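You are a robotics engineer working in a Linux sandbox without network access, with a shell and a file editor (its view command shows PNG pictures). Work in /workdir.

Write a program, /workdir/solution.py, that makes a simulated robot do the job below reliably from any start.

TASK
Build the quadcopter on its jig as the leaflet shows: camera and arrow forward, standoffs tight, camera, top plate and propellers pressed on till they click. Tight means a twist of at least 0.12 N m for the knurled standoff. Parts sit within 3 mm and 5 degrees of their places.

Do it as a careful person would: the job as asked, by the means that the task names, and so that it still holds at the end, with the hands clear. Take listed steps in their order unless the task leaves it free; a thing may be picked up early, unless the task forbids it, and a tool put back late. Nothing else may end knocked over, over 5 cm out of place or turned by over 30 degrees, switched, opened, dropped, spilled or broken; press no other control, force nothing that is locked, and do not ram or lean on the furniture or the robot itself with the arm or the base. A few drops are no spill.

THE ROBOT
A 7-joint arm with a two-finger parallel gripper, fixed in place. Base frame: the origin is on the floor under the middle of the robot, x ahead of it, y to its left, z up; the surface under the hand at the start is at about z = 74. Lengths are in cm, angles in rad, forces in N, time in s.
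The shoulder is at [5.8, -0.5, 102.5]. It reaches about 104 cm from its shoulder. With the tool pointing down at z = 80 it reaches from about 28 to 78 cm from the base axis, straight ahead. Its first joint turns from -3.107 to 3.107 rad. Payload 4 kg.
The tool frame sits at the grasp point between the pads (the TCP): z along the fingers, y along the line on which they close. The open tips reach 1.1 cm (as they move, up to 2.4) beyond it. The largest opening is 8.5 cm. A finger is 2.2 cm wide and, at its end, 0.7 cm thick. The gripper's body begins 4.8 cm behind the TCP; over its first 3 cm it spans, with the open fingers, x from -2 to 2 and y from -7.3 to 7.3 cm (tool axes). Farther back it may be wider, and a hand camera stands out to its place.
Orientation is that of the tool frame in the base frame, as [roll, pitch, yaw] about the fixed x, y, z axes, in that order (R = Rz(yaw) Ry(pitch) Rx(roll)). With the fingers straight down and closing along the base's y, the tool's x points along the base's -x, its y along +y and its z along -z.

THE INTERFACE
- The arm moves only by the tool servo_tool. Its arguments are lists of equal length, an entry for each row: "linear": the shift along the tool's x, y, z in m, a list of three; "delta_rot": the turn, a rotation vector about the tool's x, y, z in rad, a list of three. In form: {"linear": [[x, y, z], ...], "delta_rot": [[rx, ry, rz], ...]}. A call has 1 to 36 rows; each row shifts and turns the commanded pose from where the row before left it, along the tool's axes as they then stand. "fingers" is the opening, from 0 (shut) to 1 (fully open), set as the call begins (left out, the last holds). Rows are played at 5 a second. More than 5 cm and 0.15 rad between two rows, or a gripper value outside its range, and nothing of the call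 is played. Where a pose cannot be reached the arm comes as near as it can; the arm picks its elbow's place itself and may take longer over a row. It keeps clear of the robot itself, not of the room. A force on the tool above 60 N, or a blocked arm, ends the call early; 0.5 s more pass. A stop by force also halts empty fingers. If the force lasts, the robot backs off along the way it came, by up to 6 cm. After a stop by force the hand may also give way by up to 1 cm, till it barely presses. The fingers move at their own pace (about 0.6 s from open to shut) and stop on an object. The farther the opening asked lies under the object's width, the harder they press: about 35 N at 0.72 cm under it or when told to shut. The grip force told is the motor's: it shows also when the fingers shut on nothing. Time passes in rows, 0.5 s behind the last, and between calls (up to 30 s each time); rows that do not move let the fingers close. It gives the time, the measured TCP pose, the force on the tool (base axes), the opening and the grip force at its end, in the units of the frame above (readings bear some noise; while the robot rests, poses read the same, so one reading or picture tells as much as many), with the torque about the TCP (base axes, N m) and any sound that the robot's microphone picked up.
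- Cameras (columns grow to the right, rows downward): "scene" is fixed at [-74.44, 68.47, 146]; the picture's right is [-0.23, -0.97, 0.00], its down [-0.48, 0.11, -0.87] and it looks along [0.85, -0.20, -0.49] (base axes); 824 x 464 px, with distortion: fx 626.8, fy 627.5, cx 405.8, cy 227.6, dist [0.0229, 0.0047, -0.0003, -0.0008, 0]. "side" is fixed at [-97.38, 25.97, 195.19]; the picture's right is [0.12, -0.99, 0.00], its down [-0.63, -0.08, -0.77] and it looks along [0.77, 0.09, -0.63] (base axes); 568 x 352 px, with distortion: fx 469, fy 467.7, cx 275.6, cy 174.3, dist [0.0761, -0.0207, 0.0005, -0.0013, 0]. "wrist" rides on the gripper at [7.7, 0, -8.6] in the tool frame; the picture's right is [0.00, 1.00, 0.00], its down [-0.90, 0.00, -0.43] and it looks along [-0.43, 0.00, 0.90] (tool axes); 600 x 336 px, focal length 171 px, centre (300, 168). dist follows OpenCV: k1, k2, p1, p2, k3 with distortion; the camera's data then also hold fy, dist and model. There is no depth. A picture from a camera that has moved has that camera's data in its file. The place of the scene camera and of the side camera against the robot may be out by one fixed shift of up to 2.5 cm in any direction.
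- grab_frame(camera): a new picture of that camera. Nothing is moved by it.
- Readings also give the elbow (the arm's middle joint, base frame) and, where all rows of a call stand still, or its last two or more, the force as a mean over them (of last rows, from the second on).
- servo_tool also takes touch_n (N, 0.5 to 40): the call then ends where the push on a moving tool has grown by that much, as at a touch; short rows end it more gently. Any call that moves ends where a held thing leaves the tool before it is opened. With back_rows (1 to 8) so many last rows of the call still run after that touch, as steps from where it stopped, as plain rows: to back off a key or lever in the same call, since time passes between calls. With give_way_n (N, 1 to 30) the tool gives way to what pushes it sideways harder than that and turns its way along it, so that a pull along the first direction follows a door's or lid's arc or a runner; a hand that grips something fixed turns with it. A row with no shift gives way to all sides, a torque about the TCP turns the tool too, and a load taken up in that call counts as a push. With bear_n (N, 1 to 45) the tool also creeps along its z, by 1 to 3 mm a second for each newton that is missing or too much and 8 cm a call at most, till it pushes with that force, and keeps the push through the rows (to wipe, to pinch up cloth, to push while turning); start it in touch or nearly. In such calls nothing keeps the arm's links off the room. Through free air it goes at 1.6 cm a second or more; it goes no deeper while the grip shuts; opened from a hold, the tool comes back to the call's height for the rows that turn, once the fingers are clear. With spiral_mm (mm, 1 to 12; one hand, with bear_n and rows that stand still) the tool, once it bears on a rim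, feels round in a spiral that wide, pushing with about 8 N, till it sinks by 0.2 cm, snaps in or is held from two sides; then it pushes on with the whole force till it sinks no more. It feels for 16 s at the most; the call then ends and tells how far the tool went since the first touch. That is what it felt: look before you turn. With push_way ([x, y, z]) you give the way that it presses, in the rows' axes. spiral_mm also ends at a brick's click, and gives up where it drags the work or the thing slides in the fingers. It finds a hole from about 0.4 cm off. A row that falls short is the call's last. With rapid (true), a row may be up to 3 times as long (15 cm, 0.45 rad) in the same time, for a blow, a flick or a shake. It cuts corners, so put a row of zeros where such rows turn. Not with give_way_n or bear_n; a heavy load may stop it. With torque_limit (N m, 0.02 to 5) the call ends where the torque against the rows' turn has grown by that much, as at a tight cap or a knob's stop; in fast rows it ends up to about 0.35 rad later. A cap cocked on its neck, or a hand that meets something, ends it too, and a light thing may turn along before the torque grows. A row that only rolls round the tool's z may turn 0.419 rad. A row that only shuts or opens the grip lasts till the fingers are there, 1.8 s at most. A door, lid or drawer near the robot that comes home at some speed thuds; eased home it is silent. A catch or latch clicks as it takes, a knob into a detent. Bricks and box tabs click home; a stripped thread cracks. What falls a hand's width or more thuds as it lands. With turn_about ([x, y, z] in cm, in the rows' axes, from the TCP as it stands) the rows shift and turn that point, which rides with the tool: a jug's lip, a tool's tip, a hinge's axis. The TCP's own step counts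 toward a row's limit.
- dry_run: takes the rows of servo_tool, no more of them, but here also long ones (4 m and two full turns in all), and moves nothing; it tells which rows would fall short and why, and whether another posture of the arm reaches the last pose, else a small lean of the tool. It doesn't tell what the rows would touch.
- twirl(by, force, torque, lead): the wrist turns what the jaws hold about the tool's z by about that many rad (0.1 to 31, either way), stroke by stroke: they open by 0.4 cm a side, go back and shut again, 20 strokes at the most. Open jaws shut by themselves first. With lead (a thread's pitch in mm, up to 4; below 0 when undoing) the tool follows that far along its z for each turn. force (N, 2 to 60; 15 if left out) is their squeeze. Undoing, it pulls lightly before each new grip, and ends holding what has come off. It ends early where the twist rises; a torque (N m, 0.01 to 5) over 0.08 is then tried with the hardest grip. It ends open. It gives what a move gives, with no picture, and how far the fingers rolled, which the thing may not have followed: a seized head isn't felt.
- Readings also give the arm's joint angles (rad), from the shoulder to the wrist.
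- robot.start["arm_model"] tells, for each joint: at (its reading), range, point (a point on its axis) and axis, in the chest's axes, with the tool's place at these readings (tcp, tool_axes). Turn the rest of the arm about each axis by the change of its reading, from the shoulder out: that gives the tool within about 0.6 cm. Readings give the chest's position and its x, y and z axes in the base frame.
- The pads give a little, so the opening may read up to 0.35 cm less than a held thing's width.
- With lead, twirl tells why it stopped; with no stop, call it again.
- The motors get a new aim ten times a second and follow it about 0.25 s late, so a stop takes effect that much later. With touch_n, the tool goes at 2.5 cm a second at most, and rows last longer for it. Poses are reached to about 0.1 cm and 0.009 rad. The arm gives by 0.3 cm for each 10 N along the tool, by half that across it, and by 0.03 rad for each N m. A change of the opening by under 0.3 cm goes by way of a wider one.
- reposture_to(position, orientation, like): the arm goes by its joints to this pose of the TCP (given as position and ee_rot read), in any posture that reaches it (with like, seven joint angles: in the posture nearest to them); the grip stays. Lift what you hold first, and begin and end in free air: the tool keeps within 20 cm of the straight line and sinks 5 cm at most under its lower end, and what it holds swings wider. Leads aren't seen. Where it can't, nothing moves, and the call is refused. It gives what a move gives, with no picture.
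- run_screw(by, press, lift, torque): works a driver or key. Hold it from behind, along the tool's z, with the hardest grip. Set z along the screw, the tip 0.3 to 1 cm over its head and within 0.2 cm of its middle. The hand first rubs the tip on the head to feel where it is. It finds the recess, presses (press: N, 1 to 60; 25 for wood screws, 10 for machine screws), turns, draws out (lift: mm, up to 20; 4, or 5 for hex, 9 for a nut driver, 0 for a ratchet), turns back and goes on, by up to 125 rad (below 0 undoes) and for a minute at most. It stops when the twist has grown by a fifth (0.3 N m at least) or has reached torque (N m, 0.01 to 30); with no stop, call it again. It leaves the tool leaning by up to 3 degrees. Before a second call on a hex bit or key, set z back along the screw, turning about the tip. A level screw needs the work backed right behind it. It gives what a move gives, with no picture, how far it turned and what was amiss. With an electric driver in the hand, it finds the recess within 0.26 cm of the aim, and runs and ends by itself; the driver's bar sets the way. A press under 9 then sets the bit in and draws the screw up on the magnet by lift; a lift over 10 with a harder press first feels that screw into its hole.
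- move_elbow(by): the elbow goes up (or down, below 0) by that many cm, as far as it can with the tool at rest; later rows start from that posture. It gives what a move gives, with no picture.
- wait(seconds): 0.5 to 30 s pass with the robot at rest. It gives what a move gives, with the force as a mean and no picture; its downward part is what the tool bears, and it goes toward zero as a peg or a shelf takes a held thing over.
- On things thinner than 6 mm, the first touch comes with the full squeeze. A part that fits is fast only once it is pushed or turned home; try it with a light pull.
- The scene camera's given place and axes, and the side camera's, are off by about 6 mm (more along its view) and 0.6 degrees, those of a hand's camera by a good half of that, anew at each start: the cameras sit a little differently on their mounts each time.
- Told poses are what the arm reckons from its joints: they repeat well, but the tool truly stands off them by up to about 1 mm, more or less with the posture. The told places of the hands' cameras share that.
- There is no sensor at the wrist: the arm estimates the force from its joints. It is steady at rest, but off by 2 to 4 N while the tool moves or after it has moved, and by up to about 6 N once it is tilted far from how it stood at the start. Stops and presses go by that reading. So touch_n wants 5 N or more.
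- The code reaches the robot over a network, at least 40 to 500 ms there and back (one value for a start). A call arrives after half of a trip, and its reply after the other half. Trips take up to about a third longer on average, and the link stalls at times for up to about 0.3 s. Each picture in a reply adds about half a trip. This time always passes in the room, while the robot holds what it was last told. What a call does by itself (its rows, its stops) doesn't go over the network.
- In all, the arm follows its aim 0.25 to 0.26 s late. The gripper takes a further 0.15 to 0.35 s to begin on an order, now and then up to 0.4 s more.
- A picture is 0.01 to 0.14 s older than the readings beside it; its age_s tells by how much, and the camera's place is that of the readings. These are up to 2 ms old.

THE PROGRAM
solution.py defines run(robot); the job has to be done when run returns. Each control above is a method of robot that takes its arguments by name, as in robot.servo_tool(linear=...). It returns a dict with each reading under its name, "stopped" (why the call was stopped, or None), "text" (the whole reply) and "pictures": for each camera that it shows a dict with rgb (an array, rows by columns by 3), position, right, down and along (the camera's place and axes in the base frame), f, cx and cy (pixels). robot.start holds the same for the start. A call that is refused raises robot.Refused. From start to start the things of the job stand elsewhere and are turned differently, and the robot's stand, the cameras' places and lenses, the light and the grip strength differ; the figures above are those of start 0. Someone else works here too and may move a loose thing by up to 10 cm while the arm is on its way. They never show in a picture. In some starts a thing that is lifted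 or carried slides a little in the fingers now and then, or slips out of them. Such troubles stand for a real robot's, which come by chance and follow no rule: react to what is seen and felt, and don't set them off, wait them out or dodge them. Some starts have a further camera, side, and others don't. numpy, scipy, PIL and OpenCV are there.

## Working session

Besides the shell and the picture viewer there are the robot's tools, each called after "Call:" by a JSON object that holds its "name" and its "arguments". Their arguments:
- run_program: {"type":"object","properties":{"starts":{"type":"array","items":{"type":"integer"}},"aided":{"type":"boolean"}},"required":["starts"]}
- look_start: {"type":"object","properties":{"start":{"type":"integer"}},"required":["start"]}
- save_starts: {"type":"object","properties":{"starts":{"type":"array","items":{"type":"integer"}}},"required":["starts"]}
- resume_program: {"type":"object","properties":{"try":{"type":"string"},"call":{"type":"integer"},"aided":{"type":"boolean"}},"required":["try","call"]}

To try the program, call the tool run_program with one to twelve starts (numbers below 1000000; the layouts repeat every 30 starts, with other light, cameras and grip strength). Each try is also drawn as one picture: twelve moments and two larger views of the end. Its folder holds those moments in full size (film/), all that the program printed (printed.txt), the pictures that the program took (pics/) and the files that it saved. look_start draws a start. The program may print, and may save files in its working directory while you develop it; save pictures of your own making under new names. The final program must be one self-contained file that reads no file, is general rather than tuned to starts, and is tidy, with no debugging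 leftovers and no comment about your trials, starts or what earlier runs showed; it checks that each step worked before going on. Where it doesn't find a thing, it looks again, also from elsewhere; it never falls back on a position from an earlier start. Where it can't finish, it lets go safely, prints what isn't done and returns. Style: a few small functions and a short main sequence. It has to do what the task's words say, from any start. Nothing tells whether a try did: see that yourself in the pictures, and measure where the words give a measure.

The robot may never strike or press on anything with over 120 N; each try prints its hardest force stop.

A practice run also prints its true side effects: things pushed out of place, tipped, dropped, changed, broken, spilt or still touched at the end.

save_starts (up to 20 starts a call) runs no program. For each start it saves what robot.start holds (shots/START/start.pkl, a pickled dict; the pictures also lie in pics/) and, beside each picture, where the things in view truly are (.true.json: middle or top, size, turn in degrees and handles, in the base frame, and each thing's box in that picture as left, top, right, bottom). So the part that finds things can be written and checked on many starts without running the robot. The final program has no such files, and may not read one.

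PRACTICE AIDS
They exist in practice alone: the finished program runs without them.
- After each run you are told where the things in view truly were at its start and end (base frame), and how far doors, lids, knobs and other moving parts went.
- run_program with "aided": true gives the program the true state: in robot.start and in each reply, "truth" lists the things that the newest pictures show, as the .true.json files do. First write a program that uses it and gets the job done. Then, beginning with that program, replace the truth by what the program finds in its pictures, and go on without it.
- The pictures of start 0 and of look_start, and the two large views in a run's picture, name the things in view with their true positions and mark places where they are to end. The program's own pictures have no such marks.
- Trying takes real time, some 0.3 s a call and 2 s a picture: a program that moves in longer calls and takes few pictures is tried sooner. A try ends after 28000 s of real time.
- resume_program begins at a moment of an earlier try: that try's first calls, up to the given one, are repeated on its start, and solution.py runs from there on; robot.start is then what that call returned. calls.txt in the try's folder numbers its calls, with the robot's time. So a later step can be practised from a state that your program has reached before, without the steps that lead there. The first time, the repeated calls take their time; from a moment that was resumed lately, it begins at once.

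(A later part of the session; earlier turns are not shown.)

```bash
cd /workdir/dev; cat s5_find.py s6_search.py
```

```text
# ---------------------------------------------------------------- finding the jig

BENCH_HEIGHT = 74.0
JIG = Shape(jig_pieces(), 0.25)
BENCH = Shape([box((-20, 16), (-52, 52), (-1, 0), GREY)], 20)
LENS, LINE_OF_SIGHT = np.array([7.7, 0, -8.6]), np.array([-0.43, 0, 0.9])


def over(radius, azimuth, z, roll):
    """The tool pointing down, placed about the shoulder."""
    return tool_pose(SHOULDER * [1, 1, 0] + polar(radius, azimuth, z), azimuth + roll)


def facing(point, heading, lean, z):
    """The tool at height z, with the point in the middle of its picture."""
    T = tool_pose((0, 0, 0), heading) @ pose(turn=lean * Y)
    lens, sight = place(T, LENS), place(T, LINE_OF_SIGHT)
    return shifted(T, point + sight * (z + lens[2] - point[2]) / sight[2] - lens)


def spots(image, radius):
    """How much a round spot stands out from its surroundings."""
    span = np.arange(-int(radius) - 5, int(radius) + 6)
    away = np.hypot(*np.meshgrid(span, span))
    inner, ring = away < radius - 0.5, (away > radius + 1) & (away < radius + 5)
    return cv2.filter2D(image, -1, inner / inner.sum() - ring / ring.sum())


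def peaks(image, apart, count):
    rows, columns = np.nonzero(image >= cv2.dilate(image, np.ones((apart, apart))))
    order = np.argsort(-image[rows, columns])[:count]
    return list(zip(rows[order], columns[order]))


def find_jig(view, cell=0.3):
    """The hub and its four posts are yellower than what is round them."""
    span = np.arange(-50, 50, cell)
    grid = np.dstack([*np.meshgrid(view.eye[0] + span, view.eye[1] + span), np.full((len(span),) * 2, BENCH_HEIGHT + 2.6)])
    colours = view.colours(view.pixels(grid))
    yellow = (colours[..., :2].min(-1) - colours[..., 2]) / (colours.max(-1) + 0.2) * view.lookup(view.open, grid)
    yellow = np.float32(np.clip(yellow, -0.03, 0.13))
    hubs = spots(yellow, 3.4 / cell)
    posts = np.pad(cv2.dilate(spots(yellow, 1.1 / cell), np.ones((3, 3))), 50)
    angles = np.arange(0, np.pi / 2, 0.015)[:, None] + DIAGONALS
    down, right = (np.int32((14 / cell * f(angles)).round()) + 50 for f in (np.sin, np.cos))
    guesses = []
    for row, column in peaks(hubs, 9, 20):
        scores = posts[row + down, column + right].clip(0).sum(1) + 2 * hubs[row, column]
        guesses.append((scores.max(), pose(grid[row, column] - 2.6 * Z, (angles[scores.argmax(), 0] - np.pi / 4) * Z)))
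    fits = [fit(JIG, T, [view], slack=(1, 1, 1, .02, .02, .1))[0] for _, T in sorted(guesses, key=lambda g: -g[0])[:3]]
    jig, share = max((front(T, [view]) for T in fits), key=lambda found: found[1])
    note('jig', round(share, 2), fp(jig))  #dev
    return jig if share > 0.3 else None


def front(jig, views):
    """Turn the jig's pose so that the arrow fits. Where the arrow is hidden, the front is toward the robot."""
    turned = [jig @ yawed(quarter) for quarter in QUARTERS]
    shares = [support([Edges(JIG, T, view, (), 2) for view in views], T) for T in turned]
    best = np.argmax([share + 0.06 * T[:3, 0] @ unit(SHOULDER - T[:3, 3]) for share, T in zip(shares, turned)])
    return turned[best], shares[best]


def calibrate(jig, views):
    """Fit the jig's pose and the camera's mount together."""
    mount = views[0].mount
    mount.tie(views)
    for reach in (12, 9, 7, 5, 4, 3, 2, 2):
        H, g = np.diag([1, 1, 1, 1e6, 1e6, 1, 1, 1, 1, 1e3, 1e3, 1e3]), np.zeros(12)
        g[3:5] = 1e6 * swing(Z, jig[:3, 2])[:2]
        found = [Edges(JIG, jig, view, (), reach) for view in views]
        for edges in found:
            misfit, J = edges.misfit(jig), np.hstack(edges.slopes(jig, jig[:3, 3]))
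            weighted = J.T * edges.weights(misfit, 0.6 * reach)
            H, g = H + weighted @ J, g + weighted @ misfit
        step = -np.linalg.solve(H, g)
        jig, mount.error = nudged(jig, step[:6], jig[:3, 3]), mount.error @ pose(step[6:9], step[9:])
    note('calibrated', fp(jig), fm(gap(mount.error, np.eye(4), np.zeros(3))), (mount.shift * 10).round(1), np.round([support([e], jig) for e in found], 2))  #dev
    return front(jig, views)


def locate_jig(hand):
    hand.unfold(over(42, 0.35, 104, 0))
    for radius, azimuth in ((42, .35), (46, .8), (44, -.2), (52, .35), (46, 1.3), (46, -.8)):
        hand.go(over(radius, azimuth, 104, 0), fingers=1)
        views = [hand.look()]
        jig = find_jig(views[0])
        if jig is None:
            continue
        ahead = bearing(jig @ DOWN)
        for roll, lean, z in ((0, -.3, 17), (-1.3, .35, 18), (-2.4, -.45, 13), (0, 0, 13), (1.3, .35, 18), (2.4, -.45, 13)):
            hand.go(facing(place(jig, 2.5 * Z), ahead + roll, lean, jig[2, 3] + z))
            views.append(hand.look((BENCH, jig)))
        jig, share = calibrate(jig, views)
        if share > 0.35:
            return jig, views
        hand.mount.error = np.eye(4)
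        hand.go(shifted(hand.aim, 15 * Z))
    return None, []


# ---------------------------------------------------------------- finding the parts

CHANCE = np.random.default_rng(0)
RACKS, LEAFLET, LEAFLET_ROOM = Shape(rack_pieces(), 0.4), Shape(leaflet_pieces(), 0.7), Shape(leaflet_room(), 1.5)
SHEET = Shape(sheet_pieces(30), 1.0)
BENCH_TOP = Shape([box((-46, 25), (-65, 65), (-1, 0), GREY)], 20)
SIGHTS = unit(np.random.default_rng(1).normal(size=(200, 3)))


class Thing:
    """A part, where it is believed to be. trust is the share of it that the pictures bear out."""

    def __init__(self, kind, T, trust=1.0):
        self.kind, self.shape, self.T, self.trust, self.views = kind, kind.shape, T, trust, []

    @property
    def middle(self):
        return place(self.T, self.shape.middle)

    @property
    def cloud(self):
        return place(self.T, self.shape.cloud)

    def distance(self, points):
        return self.shape.depth(place(inv(self.T), np.atleast_2d(points)))


def bodies(things):
    return [(thing.shape, thing.T) for thing in things]


@lru_cache(None)
def patches(shape, count):
    """Some points of the skin, their normals, their paints and the area that each stands for from each of the SIGHTS."""
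    painted = np.flatnonzero(~np.isin(shape.skin_paint, (STEEL, MIXED)))
    index = painted[np.linspace(0, len(painted) - 1, count).astype(int)]
    points, paints = shape.skin[index], shape.skin_paint[index]
    eyes = shape.middle - 1000 * SIGHTS
    seen = [shape.cast(eye, unit(points - eye))[0] > norm(points - eye) - 0.3 for eye in eyes]
    worth = np.select([paints == DARK, paints == WHITE, paints == GOLD], [0.6, 0.6, 2.5], 1)
    area = np.float32(seen * worth * shape.pitch ** 2 * len(painted) / len(index))
    return np.float32(np.c_[points, np.ones(len(index))].T), np.float32(shape.facing[index].T), paints, area


def evidence(shape, poses, views, count=200):
    """For each pose, the area whose colours bear the shape out, and the share of the visible area that this is."""
    points, facing, paints, areas = patches(shape, count)
    total, most = 0, 0
    for view in views:
        local = np.float32(inv(view.camera) @ poses)[:, :3]
        x, y, z = (local @ points).transpose(1, 0, 2)
        scale = np.float32(view.focal) / np.maximum(z, 1)
        column, row = (np.int32(a * scale + np.float32(c + 0.5)) for a, c in zip((x, y), view.centre))
        inside = (column > 0) & (column < view.size[0]) & (row > 0) & (row < view.size[1])
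        codes = view.codes.ravel()[(row * view.size[0] + column) * inside] * inside
        sight = np.float32(np.einsum("nij,ni->nj", local[:, :, :3], unit(local @ np.r_[shape.middle, 1])))
        area = np.maximum(-sight @ facing, 0) * areas[(sight @ SIGHTS.T).argmax(1)] / len(views)
        total, most = total + (area * GAIN[paints, codes]).sum(1), most + (area * (codes > 0)).sum(1)
    return total, total / (most + 0.2)


def jittered(poses, pivot, spread):
    """Random neighbours of the poses. spread is along and about the base's axes."""
    steps = CHANCE.normal(size=(len(poses), 6)) * spread * CHANCE.uniform(0.2, 1, (len(poses), 1))
    result = poses.copy()
    result[:, :3, :3] = Rotation.from_rotvec(steps[:, 3:]).as_matrix() @ poses[:, :3, :3]
    result[:, :3, 3] += steps[:, :3] + (poses - result)[:, :3, :3] @ pivot
    return result


def breed(poses, merit, pivot, spread, rounds=8):
    """The best pose that a few rounds of choosing and jittering give."""
    for k in range(rounds):
        best = poses[np.argsort(-merit(poses))[:max(40 - 6 * k, 8)]]
        poses = np.vstack([best, jittered(np.resize(best, (160, 4, 4)), pivot, np.array(spread) * 0.8 ** k)])
    return poses[merit(poses).argmax()]


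def turned_at_random(count, yaw, tilt=0.0):
    turns = Rotation.from_rotvec(CHANCE.normal(size=(count, 3)) * [tilt, tilt, 0])
    poses = np.tile(np.eye(4), (count, 1, 1))
    poses[:, :3, :3] = (turns * Rotation.from_rotvec(CHANCE.uniform(-yaw, yaw, (count, 1)) * Z)).as_matrix()
    return poses


def find_leaflet(jig, views):
    poses = turned_at_random(1500, 0.6)
    poses[:, :2, 3] = CHANCE.uniform((-30, -25), (-12, 25), (len(poses), 2))
    T = breed(jig @ poses, lambda poses: evidence(LEAFLET, poses, views, 600)[1], np.zeros(3), (2, 3, 0, 0, 0, .1), 14)
    return fit(SHEET, T, views, (), (12, 8, 4), (1, 2, .001, .0001, .0001, .1))[0]


def sharpness(view, points):
    """How much a view's word counts at these points."""
    ray = points - view.eye
    return (view.lookup(view.codes, points) > 0) * (20 * ray[..., 2] / (ray ** 2).sum(-1)) ** 4


def votes(views, points):
    """For each vivid paint, the share of the views that show it at these points."""
    total, weight = 0, 0.002
    for view in views:
        counts = sharpness(view, points)
        total, weight = total + counts * LIKE[:len(VIVID), view.lookup(view.codes, points)], weight + counts
    return total / weight


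def seeds(shares, grid):
    """The points of the grid at which the views agree best on a paint."""
    shares = cv2.GaussianBlur(np.float32(shares), (0, 0), 0.7).reshape(grid.shape[:3])
    best = shares.max(2) + CHANCE.uniform(0, 0.01, shares.shape[:2])
    return [grid[row, column, shares[row, column].argmax()] for row, column in peaks(best, 7, 60) if best[row, column] > 0.3]


class Sighting(Thing):
    """A guess at a part, and what it is worth in the views."""

    def __init__(self, kind, T, views, floor):
        super().__init__(kind, T.copy())
        self.rest = kind.rest_of(T)
        self.views, self.floor, self.support = views, floor, None
        self.weigh()

    def search(self, seed):
        """Go to where the colours round the seed are explained best."""
        poses = turned_at_random(600, np.pi, 0.1) @ self.rest
        points = CHANCE.choice(self.shape.skin[self.shape.skin_paint == self.kind.paint], len(poses))
        poses[:, :3, 3] = seed - np.einsum("nij,nj->ni", poses[:, :3, :3], points)
        self.T = breed(poses, self.merit, self.shape.middle, (.7, .7, .4, .15, .15, .25), 6)
        if self.kind.squarish:
            poses = np.array([self.polished(self.T @ yawed(quarter)) for quarter in QUARTERS])
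            self.T = poses[self.merit(poses).argmax()]
        self.weigh()
        return self

    def polished(self, T):
        spread = .4, .4, .4, .12, .12, .15
        return breed(np.vstack([T[None], jittered(np.tile(T, (80, 1, 1)), self.shape.middle, spread)]), self.merit,
                     self.shape.middle, spread, 3)

    def merit(self, poses):
        """Resting poses that explain much count most. Poses that reach into the bench are lifted out of it."""
        lift = (poses[:, 2, :3] @ self.shape.corners.T).min(1) + poses[:, 2, 3] - self.floor
        poses[:, 2, 3] -= np.minimum(lift, 0)
        area, share = evidence(self.shape, poses, self.views)
        tilt = np.arccos(np.clip(poses[:, 2, :3] @ self.rest[2, :3], -1, 1))
        return area * abs(share) * (1 - 0.3 * np.minimum(tilt, 1) - 0.03 * np.clip(lift, 0, 3) - 0.2 * (self.rest[2, 2] < 1))

    def weigh(self):
        self.worth = self.merit(self.T[None])[0] * (0.4 + (0.7 if self.support is None else self.support))
        self.area, self.trust = (float(a[0]) for a in evidence(self.shape, self.T[None], self.views))

    def sharpen(self, others):
        """Fit the edges."""
        self.T, self.support = fit(self.shape, self.polished(self.T), self.views, others, (4, 3, 2), (.5, .5, .5, .2, .2, .2))
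        self.weigh()


def best_views(views, point):
    return sorted(views, key=lambda view: -sharpness(view, point))[:4]


def detect(wanted, views, jig, low, high, others=(), expected=(), cell=0.5):
    """The parts between two corners of the jig's frame, no more of a kind than are wanted.
    What one part explains is not counted for the next."""
    grid = place(jig, np.stack(np.meshgrid(np.arange(low[0], high[0], cell), np.arange(low[1], high[1], cell),
                                           np.arange(0.5, high[2], 1.1)), -1))
    found, wanted = [], Counter(wanted)
    for paint, shares in zip(VIVID, votes(views, grid)):
        rivals = [Sighting(t.kind, t.T, best_views(views, t.middle), jig[2, 3]) for t in expected if t.kind.paint == paint]
        for seed in seeds(shares, grid):
            near = best_views(views, seed)
            if any(thing.distance(seed) < 0.3 for thing in found) or votes(near, seed)[paint] < 0.25:
                continue
            for kind in (kind for kind in +wanted if kind.paint == paint):
                for rest in kind.rests:
                    if not any(r.kind is kind and r.trust > 0.8 and r.distance(seed) < 0.7 for r in rivals):
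                        rivals.append(Sighting(kind, rest, near, jig[2, 3]).search(seed))
        while rivals := [r for r in rivals if wanted[r.kind] and r.trust > 0.25 and r.area > 0.15 * r.kind.area]:
            best = max(rivals, key=lambda r: r.worth)
            if best.support is None:
                best.sharpen([*others, *bodies(found)])
                note('  ?', best.kind.name, fp(inv(jig) @ best.T), 'area %.1f of %.1f trust %.2f sup %.2f' % (best.area, best.kind.area, best.trust, best.support)) if VERBOSE else 0  #dev
                continue
            rivals.remove(best)
            if best.support > 0.15:
                found.append(Thing(best.kind, best.T, best.trust * best.support))
                wanted[best.kind] -= 1
                for view in views:
                    view.disregard(bodies([best]))
                for rival in rivals:
                    rival.weigh()
    return found
```

```bash
cd /workdir/dev; cat s7_plan.py
```

```text
# ---------------------------------------------------------------- planning

CARRY = 9.5
PLAY = 0.9
STEEPEST = 1.0
MAP_CORNER, MAP_CELL, MAP_SIZE = np.array([-32, -67]), 0.5, (124, 268)


def posture_cost(T):
    """How awkward these poses of the tool are for the arm; inf where it can't take them."""
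    up, ahead = -T[..., :3, 2], T[..., :3, 0]
    wrist = T[..., :3, 3] + WRIST * up - SHOULDER
    span, azimuth = norm(wrist), np.arctan2(wrist[..., 1], wrist[..., 0])
    droop = np.arccos(np.clip((span ** 2 + FOREARM ** 2 - UPPER_ARM ** 2) / (2 * span * FOREARM), -1, 1))
    pitch = np.arcsin(wrist[..., 2] / span) - droop
    bend = -np.cos(pitch) * (up[..., 0] * np.cos(azimuth) + up[..., 1] * np.sin(azimuth)) - np.sin(pitch) * up[..., 2]
    level = ahead - ahead[..., 2:] / (1.000001 + up[..., 2:]) * (up + Z)
    roll = abs(wrap(np.arctan2(level[..., 1], level[..., 0]) - azimuth))
    lean = np.arccos(np.clip(up[..., 2], -1, 1))
    able = (span > NEAREST) & (span < FARTHEST) & (bend > -0.35) & (roll < 2.8) & (lean < STEEPEST + 0.15)
    return np.where(able, lean + 0.4 * ramp(span, FARTHEST - 3, FARTHEST) + 0.5 * ramp(roll, 2, 2.8), np.inf)


def within_reach(T):
    """The pose, shifted toward or away from the shoulder if need be."""
    wrist = place(T, -WRIST * Z) - SHOULDER
    near, far = (np.sqrt(max(span ** 2 - wrist[2] ** 2, 400)) for span in (NEAREST, FARTHEST))
    radius = norm(wrist[:2])
    return shifted(T, wrist * [1, 1, 0] * (np.clip(radius, near, far) / radius - 1))


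def lowest(T, corners):
    return (T[..., 2, :3] @ corners.T).min(-1) + T[..., 2, 3]


def hull_of(width):
    return hand_shape(round(min(width, 8.5), 1))


def clearance(T, width, cloud):
    """The gap between the hand and the points that it does not pass over."""
    hull = hull_of(width)
    local = place(inv(T), cloud[cloud[:, 2] > lowest(T, hull.corners) - 0.02])
    return hull.depth(local[(abs(local[:, :2]) < 11).all(1)]).min(initial=9)


def crowding(T, width, cloud):
    """The cost of working the fingers here; inf where they would hit something."""
    room = min(clearance(T, width + PLAY, cloud), clearance(T, width, cloud))
    return np.inf if room < 0.08 else 1.5 * ramp(room, 0.7, 0) ** 2


def grounded(T, shape, level=0):
    return shifted(T, (level - lowest(T, shape.corners)) * Z)


def setting_down(kind, held, width, give=0.0):
    """The most upright way to let go of a held part on the bench: its pose then, the rest it falls to, and the cost."""
    for rest in kind.rests:
        lean = swing(-(rest @ inv(held))[:3, 2], Z)
        excess = max(norm(lean) - STEEPEST - give, 0)
        T = grounded(pose(turn=unit(lean) * excess) @ rest, kind.shape)
        steady = kind.steady if tilt_of(rest) < 0.1 else 0.4
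        if excess < steady + 0.06 + give and lowest(T @ inv(held), hull_of(width).corners) > -0.08 - 3 * give:
            return T, rest, tilt_of(rest) + 0.5 * excess
    return grounded(kind.rests[0], kind.shape), kind.rests[0], np.inf


class Grip:
    """A pose of the tool in a part's frame."""

    def __init__(self, kind, T, width, cost):
        self.kind, self.pose, self.width = kind, T, width
        self.lean = np.arccos(np.clip(-T[2, 2], -1, 1))
        blind = T[:2, 0] @ T[:2, 3] > 5
        self.cost = cost + 0.3 * blind

    @cached_property
    def extra(self):
        """What it costs if the grip can't stand the part upright; inf if the hand would hit the part itself."""
        cloud = self.kind.shape.cloud
        if min(hull_of(self.width + play).depth(place(inv(self.pose), cloud)).min() for play in (0.3, PLAY)) < 0.03:
            return np.inf
        return 2 * setting_down(self.kind, inv(self.pose), self.width)[2]


@lru_cache(None)
def pad_poses(width, height, steep):
    """Poses of the tool on a handle, leaning about the line of closing, each with what it costs."""
    line, poses = np.linspace(0.01, height, 12)[:, None] * Z, []
    for flip, lean in product((0, np.pi), np.arange(-9, 10) * np.pi / 18):
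        T = yawed(flip) @ DOWN @ pose(turn=lean * Y)
        low = -np.sign(T[2, 0] + 1e-9)
        corner, inward = (1.1 * low, 0, reach_of_tips(width)), -low * np.sign(T[0, 0])
        aslant = steep and abs(lean) > 0.6
        offsets = (.9, .6, .3, -.3, -.6) if aslant else [max(0.3, 1.1 - 1.7 * abs(lean))] * int(abs(lean) < 0.9)
        for offset, level in product(offsets, (-.4, 0, .2, .4, .6)[1 - aslant:]):
            G = pose((-inward * offset, 0, level * height)) @ T @ inv(pose(corner))
            on_pad = place(inv(G), line)
            share = np.mean((abs(on_pad[:, 0]) < 1.11) & (on_pad[:, 2] < corner[2]))
            if share > 0.3:
                poses.append((G, 0.5 * abs(lean) + 3 * (1 - share) ** 2 + 0.2 * abs(level)))
    return poses


@lru_cache(None)
def grips_of(kind):
    return [Grip(kind, frame @ G, width, cost + more) for frame, width, height, cost in kind.handles
            for G, more in pad_poses(width, height, len(kind.rests) > 1)]


def righting_grips(kind, rest):
    """Poses of the tool, one of each direction, that take a part from this rest and can stand it upright."""
    rest, poses = grounded(rest, kind.shape), {}
    for grip in grips_of(kind):
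        direction = tuple(grip.pose[:3, :3].round(2).ravel())
        if direction not in poses and grip.lean < STEEPEST + kind.steady + 0.06:
            if lowest(rest @ grip.pose, hull_of(grip.width).corners) > 0.05 and grip.extra < 1.5:
                poses[direction] = rest @ grip.pose
    return np.reshape(list(poses.values()), (-1, 4, 4))


Plan = namedtuple("Plan", "grip seat cost")


def choose_grip(thing, cloud, floor, failures, seats=None):
    """The cheapest grip on the thing. With seats, only one that also works at one of them."""
    limit = 0.01 if thing.kind is STANDOFF else 0.36
    grips = [grip for grip in grips_of(thing.kind) if seats is None or grip.lean < limit]
    if seats is not None and any(sits_over(thing, seat) for seat in seats):
        seats = seats[[np.argmax(seats[:, :3, 0] @ thing.T[:3, 0])]]
    poses = np.array([grip.pose for grip in grips])
    tools = thing.T @ poses
    costs = [grip.cost for grip in grips] + posture_cost(tools) + 0.1 * posture_cost(shifted(tools, 3 * Z))
    for T in failures:
        costs += 1.2 * (norm(tools[:, :3, 3] - T[:3, 3]) < 1.5) * (abs(tools[:, :3, 1] @ T[:3, 1]) > 0.95)
    there = np.zeros((1, len(grips)))
    if seats is not None:
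        there = posture_cost(seats[:, None] @ poses) + posture_cost(shifted(seats[:, None] @ poses, 3 * Z))
    near = cloud[norm(cloud - thing.middle) < 40]
    best = Plan(None, None, np.inf)
    for i in np.argsort(costs + there.min(0)):
        grip = grips[i]
        if costs[i] + there[:, i].min() >= best.cost:
            break
        if lowest(tools[i], hull_of(grip.width).corners) < floor or costs[i] + grip.extra >= best.cost:
            continue
        cost = costs[i] + grip.extra + crowding(tools[i], grip.width, near)
        for k in np.argsort(there[:, i]):
            if cost + there[k, i] < best.cost:
                seat = None if seats is None else seats[k]
                total = cost + there[k, i] + (0 if seat is None else crowding(seat @ grip.pose, grip.width, cloud))
                if total < best.cost:
                    best = Plan(grip, seat, total)
    return best


def sits_over(thing, seat):
    """Whether the part is already on the studs, pins or socket of its seat."""
    off = gap(thing.T, seat, thing.shape.middle)
    turned = 0 if thing.kind.spins else abs(off[5])
    return norm(off[:2]) < 0.25 and -0.4 < off[2] < thing.kind.entry and tilt_of(thing.T) < 0.12 and turned < 0.08


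def overhang(upper, lower):
    """How many points of one thing lie over the other."""
    if norm(upper.middle - lower.middle) > upper.shape.radius + lower.shape.radius:
        return 0
    eye, points = place(inv(lower.T), lower.middle + 1000 * Z), place(inv(lower.T), upper.cloud)
    distance = lower.shape.cast(eye, unit(points - eye))[0]
    return np.sum(np.isfinite(distance) & (distance > norm(points - eye)))


class Bench:
    """What is known of the bench: the jig, the leaflet, the loose parts and the fitted ones."""

    def __init__(self, jig, leaflet):
        self.jig, self.leaflet, self.floor = jig, leaflet, jig[2, 3]
        self.loose, self.built, self.lifted, self.failures = [], [], [], []
        self.fixed = [(JIG, jig), (RACKS, jig)]
        self.fixed_cloud = np.vstack([place(T, shape.cloud) for shape, T in [*self.fixed, (LEAFLET_ROOM, leaflet)]])
        self.airframe = [Thing(kind, jig @ seat) for kind, seat in STEPS]

    def bodies(self, without=None):
        return self.fixed + bodies(thing for thing in self.built + self.loose if thing is not without)

    def cloud(self, things):
        return np.vstack([self.fixed_cloud, *(thing.cloud for thing in self.built + things)])

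    def others(self, thing):
        return [other for other in self.loose if other is not thing]

    def wanted(self):
        return Counter(kind for kind, _ in STEPS) - Counter(thing.kind for thing in self.built)

    def update(self, views, point=None, radius=65):
        """Find the loose parts anew, all of them or those round a point."""
        middle = np.zeros(2) if point is None else place(inv(self.jig), point)[:2]
        low, high = np.maximum(middle - radius, (-32, -64)), np.minimum(middle + radius, (25, 64))
        near = [thing for thing in self.loose if abs(place(inv(self.jig), thing.middle)[:2] - middle).max() < radius]
        far = [thing for thing in self.loose if thing not in near]
        for view in views:
            view.confine([(BENCH_TOP, self.jig)])
            view.disregard([(LEAFLET_ROOM, self.leaflet), *bodies(self.built + far)])
        fresh = detect(self.wanted(), views, self.jig, low, (*high, 8 if self.built else 4),
                       self.fixed + bodies(self.built + far), near)
        ranked = sorted(fresh + far, key=lambda thing: -thing.trust - 0.25 * (thing in fresh))
        self.loose = [thing for kind, count in self.wanted().items() for thing in [t for t in ranked if t.kind is kind][:count]]
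        return [thing for thing in fresh if thing in self.loose]

    def lying_on(self, thing):
        return [other for other in self.others(thing) if overhang(other, thing) > max(3, overhang(thing, other))]

    def plan(self, thing, seats=None):
        return choose_grip(thing, self.cloud(self.others(thing)), self.floor, self.failures, seats)

    def first_to_move(self, thing, waiting=()):
        """The part that has to go first for this one to come free: itself, one on it, one beside it, or None."""
        hindering, free = self.lying_on(thing), self.plan(thing).grip is not None
        if not free and (grip := choose_grip(thing, self.cloud([]), self.floor, self.failures).grip):
            hindering += sorted(self.others(thing), key=lambda t: clearance(thing.T @ grip.pose, grip.width + PLAY, t.cloud))[:1]
        for other in hindering:
            if other not in waiting and (first := self.first_to_move(other, (*waiting, thing))):
                return first
        return thing if free else None

    def in_the_way(self, seat):
        """The loose parts that are on the jig or close to a seat."""
        def on_jig(thing):
            return abs(place(inv(self.jig), thing.cloud)[:, :2]).max(1).min() < 9.5

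        return [thing for thing in self.loose if on_jig(thing) or seat.distance(thing.cloud).min() < 1]

    def cells(self, points):
        """Where the points are on a map of the bench."""
        index = np.int32((place(inv(self.jig), points)[..., :2] - MAP_CORNER) / MAP_CELL)
        return tuple(np.moveaxis(np.clip(index, 0, np.array(MAP_SIZE) - 1), -1, 0))

    def ceiling(self):
        """A map of the height at which a part can be carried."""
        cloud = np.vstack([place(T, shape.cloud) for shape, T in self.bodies()])
        heights = np.full(MAP_SIZE, self.floor + 3.9)
        np.maximum.at(heights, self.cells(cloud), cloud[:, 2])
        return cv2.dilate(heights, np.ones((13, 13))) + 1.3

    def room(self):
        """A map of the distance from anything that a part should not be put on."""
        free = np.zeros(MAP_SIZE, np.uint8)
        free[28:110, 8:-8] = 1
        unsearched = self.lifted if len(self.loose) + len(self.built) + 1 < len(STEPS) else []
        free[self.cells(self.cloud(self.loose + self.airframe + unsearched))] = 0
        return cv2.distanceTransform(cv2.erode(free, np.ones((2, 2))), cv2.DIST_L2, 3) * MAP_CELL

    def free_spot(self, load, width, start, avoid):
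        """A pose on the bare bench for the held part, from which it is easy to take again."""
        room, (release, rest, _) = self.room(), setting_down(load.kind, load.T, width, 0.06)
        spots = place(self.jig, np.array(list(product(np.arange(-16, 23, 1.0), np.arange(-60, 60, 1.0), [0]))))
        away = norm((spots - SHOULDER)[:, :2])
        spots = spots[(room[self.cells(spots)] > 1.5) & (away > 32) & (away < 66)]
        frames = turned_at_random(6000, np.pi)
        frames[:, :3, 3] = CHANCE.choice(spots, len(frames))
        frames = frames @ pose(-place(release, load.shape.middle) * [1, 1, 0])
        poses, rim = frames @ release, thinned(load.shape.cloud, 1.5)
        gaps = room[self.cells(np.einsum("nij,mj->nmi", poses[:, :3, :3], rim) + poses[:, None, :3, 3])].min(1)
        tools = poses @ inv(load.T)
        costs = (posture_cost(tools) + 0.1 * posture_cost(shifted(tools, 6 * Z)) + 3 * ramp(gaps, 4, 0) ** 2
                 + 0.008 * norm(tools[:, :3, 3] - start) + ramp(norm((poses[:, :3, 3] - SHOULDER)[:, :2]), 64, 72))
        if tilt_of(rest) > 0.1:
            costs += posture_cost(frames[:, None] @ righting_grips(load.kind, rest)).min(1, initial=4) + 2 * ramp(gaps, 7, 0)
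        for point in avoid:
            costs += 2 * (norm(poses[:, :3, 3] - point) < 8)
        cloud = self.cloud(self.loose)
        order = np.argsort(costs + 50 * (gaps < 0.4))[:25]
        return poses[min(order, key=lambda i: costs[i] + min(crowding(tools[i], width, cloud), 9))]
```

```bash
cd /workdir/dev; cat s8_act.py s9_main.py
```

```text
# ---------------------------------------------------------------- handling parts

class Trouble(Exception):
    """A step went otherwise than planned."""


class Worker:
    """The hand at the bench. `load` is the part in the fingers, posed in the tool's frame."""

    def __init__(self, hand, bench):
        self.hand, self.bench, self.load, self.grip_width = hand, bench, None, 0
        _W[:] = [self]  #dev

    # -------- moving

    def points(self):
        """Points all over the hand and its load, in the tool's frame."""
        hulls = [hull_of(width) for width in (self.hand.width, 1.5)]
        load = [place(self.load.T, self.load.shape.cloud)] if self.load else []
        return np.vstack([*(hull.corners for hull in hulls), hulls[0].cloud, *load])

    def raised(self, T, level=CARRY, way=Z):
        """The pose, drawn back along a way till the hand and its load are above a level."""
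        return shifted(T, way / way[2] * max(0, self.bench.floor + level - lowest(T, self.points())))

    def clears_leaflet(self, T):
        points = np.vstack([self.points(), hull_of(8.5).cloud])
        return LEAFLET_ROOM.depth(place(inv(self.bench.leaflet) @ T, points)).min() > 0.5

    def forward(self, T):
        """The pose, brought toward the robot till it is level with the jig."""
        return shifted(T, self.bench.jig[:3, 0] * max(0, -place(inv(self.bench.jig), T[:3, 3])[0]))

    def route(self, *stops):
        """Poses over the stops, clear of all that stands on the bench. A load is kept low."""
        path = [stops[0], *(T for A, B in zip(stops, stops[1:]) for T in between(A, B, 4.2, 0.135))]
        ceiling, points = np.maximum(self.bench.ceiling(), 0 if self.load else self.bench.floor + CARRY), self.points()
        needed = []
        for T in path:
            swept = place(within_reach(T), points)
            needed.append(T[2, 3] + max(0, (ceiling[self.bench.cells(swept)] - swept[:, 2]).max()))
        return [within_reach(shifted(T, (max(needed[max(k - 1, 0):k + 2]) - T[2, 3]) * Z)) for k, T in enumerate(path)]

    def travel(self, goal, **options):
        """Rise and go over the goal, round the leaflet."""
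        A = self.hand.aim
        for via in ([], [self.forward(A)], [self.forward(goal)], [self.forward(A), self.forward(goal)]):
            path = self.route(A, *via, goal)
            if all(map(self.clears_leaflet, path[1:-1])):
                break
        arrived = self.hand.go(*path, step=4.9, **options)
        self.check_load()
        if not arrived:
            note('travel short', extra(self.hand), self.hand.joints.round(2))  #dev
            self.hand.unfold(within_reach(self.raised(self.forward(goal), 20)))
            self.move(within_reach(self.raised(goal, 20)), path[-1], **options)

    def move(self, *goals, **options):
        arrived = self.hand.go(*goals, **options)
        self.check_load()
        if not arrived:
            raise Trouble(f"the arm stopped: {self.hand.stopped}")

    def feel(self, goal, step, force=7):
        """Go toward the goal till something is touched. Tells how far it still is."""
        self.hand.go(goal, step=step, touch_n=force)
        self.check_load()
        return norm((self.hand.tool - goal)[:3, 3])

    def check_load(self):
        if self.load and ("left the tool" in (self.hand.stopped or "") or self.hand.width < 0.5 * self.grip_width):
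            raise Trouble("the part slipped out")

    # -------- looking

    def look(self):
        return self.hand.look((BENCH, self.bench.jig))

    def views_of(self, point, level=CARRY, offsets=((1.5, 5.5), (3.5, -5.5))):
        """Pictures of a point from some places above it."""
        away = (point - SHOULDER) * [1, 1, 0]
        roll = np.clip(wrap(lean_and_heading(self.hand.aim)[1] - bearing(self.hand.aim)), -1.6, 1.6)
        lean = np.interp(norm(away), (22, 32, 62, 90), (-.25, 0, 0, .7)) * np.cross(unit(away), Z)
        T = tool_pose(point, np.arctan2(away[1], away[0]) + roll, lean)
        views = []
        for x, y in offsets:
            goal = within_reach(self.raised(T @ pose((-x, y, 0)), level, -T[:3, 2]))
            while not self.clears_leaflet(goal):
                goal = shifted(goal, self.bench.leaflet[:3, 0])
            self.travel(goal, fingers=1)
            views.append(self.look())
        return views

    def look_round(self, point):
        fresh = self.bench.update(self.views_of(point, 16, ((-6, 8), (10, 0), (-6, -8))), point, 18)
        note('look round', place(inv(self.bench.jig), point).round(0), [(t.kind.name[:6], round(float(t.trust), 2)) for t in fresh])  #dev

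    def survey(self):
        self.travel(over(45, bearing(self.hand.aim), self.bench.floor + 21, 1.57), fingers=1)
        self.bench.update(survey(self.hand, self.bench.jig))
        report(self.bench)  #dev

    def examine(self, thing):
        """The part as close views show it, or None if it isn't there."""
        views = self.views_of(thing.middle)
        fresh = [t for t in self.bench.update(views, thing.middle, 9) if t.kind is thing.kind]
        found = min(fresh, key=lambda t: norm(t.middle - thing.middle), default=None)
        if found:
            found.views = views
            self.refit(found)
        else:
            note(' not found', thing.kind.name, fp(inv(self.bench.jig) @ thing.T), off_truth(thing))  #dev
            self.look_round(thing.middle)
        return found

    def refit(self, thing):
        """Fit the part to its views, lying level if they allow it."""
        others, shape = self.bench.bodies(thing), thing.shape
        T, share = fit(shape, thing.T, thing.views, others, (4, 2, 2), (.5, .5, .5, .2, .2, .2))
        if thing.kind is STANDOFF and abs(T[2, 2]) < 0.7:
            T = T @ yawed(np.arctan2(-T[2, 0], T[2, 1]))
        turn = swing(T[:3, :3] @ thing.kind.rest_of(T)[2, :3], Z)
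        if norm(turn) < 0.2:
            level = nudged(T, np.r_[0, 0, 0, turn], place(T, shape.middle))
            level, its_share = fit(shape, level, thing.views, others, (2, 2), (.5, .5, .5, 1e-4, 1e-4, .2))
            T = level if its_share > share - 0.03 else T
        thing.T = grounded(T, shape, self.bench.floor) if lowest(T, shape.corners) < self.bench.floor + 0.25 else T
        note(' fit', thing.kind.name, fp(inv(self.bench.jig) @ thing.T), 'sup %.2f' % share, off_truth(thing))  #dev

    def refit_load(self):
        """See how the part sits in the fingers. If it is not where it was, it is looked for where it can have slid to."""
        view, load, others = self.look(), self.load, self.bench.bodies()
        tool, pads = view.tool, reach_of_tips(self.grip_width) * Z - Z

        def attempt(x, z, turn):
            T, share = fit(load.shape, tool @ nudged(load.T, np.r_[x, 0, z, 0, turn, 0], pads), [view], others,
                           (4, 3, 2, 2), (.2, .1, .2, .04, .15, .06), axes=tool[:3, :3])
            slide = gap(inv(tool) @ T, load.T, place(inv(load.T), pads))
            return share - 0.2 * norm(slide[:3]) - 0.3 * norm(slide[3:]), share, inv(tool) @ T

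        best = attempt(0, 0, 0)
        if best[0] < 0.55:
            other = max((attempt(*slide) for slide in product((-.4, 0, .4), (0, .5), (-.25, 0, .25))), key=lambda a: a[0])
            note('  wide %.2f %.2f' % (best[0], other[0]))  #dev
            best = other if other[0] > best[0] + 0.08 else best
        note(' held', fm(gap(best[2], load.T, load.shape.middle)), 'sup %.2f w %.2f' % (best[1], self.hand.width), off_truth(Thing(load.kind, tool @ best[2])))  #dev
        if best[1] < 0.2:
            raise Trouble("the part is not seen in the fingers")
        load.T = best[2]

    # -------- taking and putting down

    def grasp(self, thing, grip):
        hand, goal = self.hand, thing.T @ grip.pose
        back = -goal[:3, 2]
        self.travel(self.raised(goal, CARRY, back), fingers=min(1, (grip.width + PLAY) / 8.5))
        top = thing.cloud[:, 2].max() - self.bench.floor
        self.move(self.raised(shifted(goal, 3 * back), top + 0.5, back), step=2.5)
        view = self.look()
        edges = Edges(thing.shape, thing.T, view, self.bench.bodies(thing), 3)
        note(' hover col %.2f sup %.2f n %d' % (evidence(thing.shape, thing.T[None], [view])[1][0], support([edges], thing.T), len(edges.points)))  #dev
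        if evidence(thing.shape, thing.T[None], [view])[1][0] < 0.15:
            raise Trouble("the part has moved")
        thing.views.append(view)
        self.refit(thing)
        thing.views, goal = [], thing.T @ grip.pose
        self.bench.failures.append(goal)
        self.move(shifted(goal, back * ((hand.aim - goal)[:3, 3] @ back)))
        if self.feel(shifted(goal, 0.4 * back), 0.5, 8) > 0.3 or self.feel(goal, 0.2, 9) > 0.3:
            raise Trouble("the fingers met something")
        hand.open(0, 3)
        note(' shut', '%.2f of %.2f' % (hand.width, grip.width), hand.force.round(0))  #dev
        if not -0.35 < hand.width - grip.width < 0.35:
            hand.open(max(hand.width, grip.width) + PLAY)
            raise Trouble("the grip has the wrong width")
        self.bench.loose.remove(thing)
        self.load, self.grip_width = Thing(thing.kind, inv(hand.tool) @ thing.T), grip.width

    def lift(self):
        if self.load.kind in (BOTTOM, CLAMP, TOP):
            self.bench.lifted.append(Thing(self.load.kind, self.hand.tool @ self.load.T))
        if self.feel(shifted(self.hand.aim, 1.5 * Z), 0.5, 20) > 0.5:
            self.let_go()
            raise Trouble("the part is caught")
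        self.travel(self.hand.aim)
        self.refit_load()
        self.bench.failures.pop()

    def let_go(self):
        """Open the fingers a little and draw them back. Gives the part as it was left."""
        thing, self.load = Thing(self.load.kind, self.hand.tool @ self.load.T, 0.6), None
        if self.hand.width < self.grip_width + 0.5:
            self.hand.open(self.grip_width + PLAY, 2)
        self.withdraw()
        return thing

    def withdraw(self):
        back = -self.hand.aim[:3, 2]
        if lowest(self.hand.aim, self.points()) < self.bench.floor + CARRY - 0.5:
            self.hand.go(shifted(self.hand.aim, 2 * back), step=1)
            self.hand.go(within_reach(self.raised(self.hand.aim, CARRY, back)))

    def put_aside(self, look=True):
        """Stand the held part on a free spot."""
        tried = []
        while True:
            spot = self.bench.free_spot(self.load, self.grip_width, self.hand.aim[:3, 3], tried)
            tried.append(spot[:3, 3])
            self.travel(spot @ inv(self.load.T))
            if look:
                self.refit_load()
            goal = self.raised(spot @ inv(self.load.T), 0)
            spare = lowest(goal, hull_of(self.grip_width).corners) - self.bench.floor
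            self.move(shifted(goal, 2.5 * Z), step=2.5)
            if self.feel(shifted(goal, 0.4 * Z), 0.5) < 0.25 or len(tried) > 2:
                self.feel(shifted(goal, -np.clip(spare, 0.1, 0.6) * Z), 0.12, 6)
                note(' aside', fp(inv(self.bench.jig) @ spot), fm(gap(self.hand.tool @ self.load.T, spot, np.zeros(3))), self.hand.force.round(0))  #dev
                return self.bench.loose.append(self.let_go())
            note(' spot taken', fp(inv(self.bench.jig) @ spot), extra(self.hand))  #dev

    def recover(self):
        """Get the hand free and empty, and see what lies under it."""
        with suppress(Trouble):
            self.check_load()
            if self.load:
                return self.put_aside(look=False)
        point = place(self.hand.tool @ self.load.T, self.load.shape.middle) if self.load else self.hand.tool[:3, 3].copy()
        point[2] = self.bench.floor + 1
        if self.load:
            self.let_go()
        self.withdraw()
        with suppress(Trouble):
            self.look_round(point)

    # -------- fitting

    def height(self, seat):
        return (self.hand.tool @ self.load.T)[2, 3] - seat[2, 3]

    def bear(self, force, rows, **options):
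        """Push down with a force, then ease off."""
        hand = self.hand
        hand.play([hand.aim] * rows, bear_n=force, push_way=(-hand.aim[2, :3]).tolist(), **options)
        hand.aim = shifted(hand.tool, -0.03 * max(hand.force[2], 0) * Z)
        note(' bear', force, options, hand.force.round(0), extra(hand))  #dev
        self.check_load()
        hand.play([shifted(hand.aim, 0.03 * max(hand.force[2] - 4, 0) * Z)])

    def lower(self, seat):
        """Let the held part down, feeling for its place if it stands up. Tells whether it got there."""
        kind = self.load.kind
        self.feel(shifted(seat, -0.15 * Z) @ inv(self.load.T), 0.25)
        note(' down', fm(gap(self.hand.tool @ self.load.T, seat, np.zeros(3))), self.hand.force.round(0), extra(self.hand))  #dev
        if self.height(seat) > kind.stop:
            self.bear(20 if kind.clicks else 10, 3, spiral_mm=3)
            note(' after', fm(gap(self.hand.tool @ self.load.T, seat, np.zeros(3))))  #dev
        return self.height(seat) <= kind.stop

    def thread(self, seat):
        """Bring the held part down over its studs, pins or socket."""
        kind = self.load.kind
        self.travel(shifted(seat, (kind.entry + 0.8) * Z) @ inv(self.load.T))
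        for _ in range(3):
            self.move(shifted(seat, (kind.entry + 0.8) * Z) @ inv(self.load.T), step=2.5)
            self.refit_load()
            goal = seat @ inv(self.load.T)
            if tilt_of(goal @ DOWN) > 0.55 or clearance(goal, self.grip_width, self.bench.cloud([])) < -0.25:
                raise Trouble("the part has shifted in the fingers")
            self.move(shifted(goal, (kind.entry + 0.4) * Z))
            if self.lower(seat):
                return
        raise Trouble("the part does not go on")

    def click(self, seat, clicks):
        """Press till a click has been heard."""
        for force in (15, 25, 35):
            if self.hand.clicks == clicks:
                self.bear(force, 8)
                note(' pressed', fm(gap(self.hand.tool @ self.load.T, seat, np.zeros(3))))  #dev
        if self.hand.clicks == clicks: note('!! no click')  #dev

    def tighten(self, seat):
        """Screw the standoff down, with the hand on its axis."""
        hand = self.hand
        if norm((hand.tool - seat)[:2, 3]) > 0.15 or tilt_of(hand.tool @ DOWN) > 0.04:
            note(' recentre', (hand.tool - seat)[:2, 3].round(2), round(tilt_of(hand.tool @ DOWN), 2))  #dev
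            load, self.load = self.load, None
            hand.open(self.grip_width + PLAY, 2)
            self.move(tool_pose(place(seat, 4.7 * Z), lean_and_heading(hand.aim)[1]), step=0.5)
            self.load = Thing(STANDOFF, inv(hand.tool) @ shifted(seat, 0.4 * Z))
        for _ in range(5):
            hand.read(hand.robot.twirl(by=21, force=15, torque=0.2, lead=0.8))
            hand.aim = hand.tool
            note(' twirl', fm(gap(self.hand.tool @ self.load.T, seat, np.zeros(3)))[:16], extra(hand))  #dev
            if "rose to the torque" in hand.text:
                return
        self.let_go()
        raise Trouble("the standoff does not get tight")

    def confirm(self, thing):
        """Check that a part sits on its seat."""
        views = [self.look()]
        for _ in range(2):
            T, share = fit(thing.shape, thing.T, views, self.bench.bodies(), (5, 3, 2), (.3, .3, .3, .1, .1, .1))
            off = gap(T, thing.T, thing.shape.middle)
            note(' end', fm(off), 'sup %.2f col %.2f' % (share, evidence(thing.shape, thing.T[None], views)[1][0]), off_truth(thing))  #dev
            if share > 0.35 and norm(off[:3]) < 0.28 and norm(off[3:5 if thing.kind is STANDOFF else 6]) < 0.08:
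                return self.bench.built.append(thing)
            views = views + self.views_of(thing.middle) if len(views) == 1 else views
        raise Trouble("the part is not on its seat")

    def install(self, thing, plan):
        """Take the part to its seat, unless it is there already, and make it fast."""
        self.grasp(thing, plan.grip)
        clicks = self.hand.clicks
        if not (sits_over(thing, plan.seat) and self.lower(plan.seat)):
            self.lift()
            self.thread(plan.seat)
        if thing.kind.clicks:
            self.click(plan.seat, clicks)
        if thing.kind is STANDOFF:
            self.tighten(plan.seat)
        self.let_go()
        self.confirm(Thing(thing.kind, plan.seat))

    def find_motor(self, seat):
        """Move a propeller's seat to where its motor is: the arms have some play."""
        arm = min((thing for thing in self.bench.built if thing.kind in ARMS), key=lambda t: norm(t.middle - seat.middle))
        views = self.views_of(seat.middle)
        T, share = fit(arm.shape, arm.T, views, self.bench.bodies(arm), (4, 3, 2), (.05, .05, .05, 1e-4, 1e-4, .05))
        note(' motor', fm(gap(T, arm.T, 14 * X)), 'sup %.2f' % share)  #dev
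        if share > 0.4:
            seat.T, arm.T = shifted(seat.T, (place(T, 14 * X) - seat.T[:3, 3]) * [1, 1, 0]), T


# ---------------------------------------------------------------- the job

def survey(hand, jig):
    """Pictures of the whole bench from two arcs."""
    ahead, views = bearing(jig @ DOWN), []
    for radius, z, roll, sweep in ((52, 21, 1.57, np.linspace(1.1, -1.1, 9)), (60, 25, 0, np.linspace(-1, 1, 6))):
        for azimuth in ahead + sweep:
            start = bearing(hand.aim)
            hand.go(*(over(radius, a, jig[2, 3] + z, roll) for a in np.linspace(start, azimuth, 2 + int(abs(azimuth - start) / 0.4))[1:]))
            views.append(hand.look((BENCH, jig)))
    return views


def search(worker, kind):
    """The handiest loose part of the kind. If none is known, the bench is searched from above and then from close by."""
    bench = worker.bench
    places = [thing.middle for thing in bench.lifted] + [None]
    places += list(place(bench.jig, [(x, y, 1) for y in (25, 50, 0, -25, -50) for x in (10, -12)]))
    for point in places:
        if any(thing.kind is kind for thing in bench.loose):
            break
        worker.survey() if point is None else worker.look_round(point)
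    return min((thing for thing in bench.loose if thing.kind is kind), default=None,
               key=lambda thing: 50 * len(bench.lying_on(thing)) + norm(thing.middle - bench.jig[:3, 3]))


def advance(worker, thing, seat=None, urge=0):
    """One move toward fitting a part: move what hinders it, stand it where it can be taken straight, or fit it."""
    bench = worker.bench
    for _ in range(4):
        thing = worker.examine(thing)
        if thing is None:
            return
        first = bench.first_to_move(thing)
        if first is thing or first is None:
            break
        note(' first', first.kind.name)  #dev
        thing, seat = first, None
    if first is None or not thing.views:
        raise Trouble("no way to take the part")
    plan = bench.plan(thing)
    if seat:
        direct = bench.plan(thing, seat.T @ thing.kind.turns)
        plan = direct if direct.cost < plan.cost + 1.5 + urge else plan
    note(' plan', 'aside' if plan.seat is None else 'direct', 'at %.1f %.1f %.1f' % tuple(plan.grip.pose[:3, 3]), 'w %.1f lean %.0f cost %.2f' % (plan.grip.width, np.degrees(plan.grip.lean), plan.cost))  #dev
    if plan.seat is None:
        worker.grasp(thing, plan.grip)
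        worker.lift()
        worker.put_aside()
    else:
        worker.install(thing, plan)


def fit_part(worker, seat):
    """Tells whether the part got onto its seat."""
    bench, count = worker.bench, len(worker.bench.built)
    note('==', seat.kind.name, 't %.0f cpu %.0f' % (worker.hand.time, _tm.process_time()))  #dev
    for tries in range(14):
        try:
            if seat.kind in PROPELLERS and not tries:
                worker.find_motor(seat)
            thing = search(worker, seat.kind)
            if thing is None:
                return False
            hindering = [other for other in bench.in_the_way(seat) if other is not thing]
            advance(worker, hindering[0]) if hindering else advance(worker, thing, seat, 0.5 * tries)
        except Trouble as trouble:
            note('!!', trouble, extra(worker.hand))  #dev
            worker.recover()
        if len(bench.built) > count:
            return True
    return False


def run(robot):
    cv2.setNumThreads(1)
    hand = Hand(robot)
    jig, views = locate_jig(hand)
    if jig is None:
        return print("Nothing is built: the jig was not found.")
    views = views[1:] + survey(hand, jig)
    worker = Worker(hand, Bench(jig, find_leaflet(jig, views)))
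    worker.bench.update(views)
    del views
    report(worker.bench)  #dev
    for number, seat in enumerate(worker.bench.airframe):
        if not fit_part(worker, seat):
            print("Not fitted:", ", ".join(kind.name for kind, _ in STEPS[number:]))
            break
    with suppress(Trouble):
        worker.travel(over(40, bearing(jig @ DOWN), jig[2, 3] + 25, 0), fingers=1)
    finish(worker)  #dev
```

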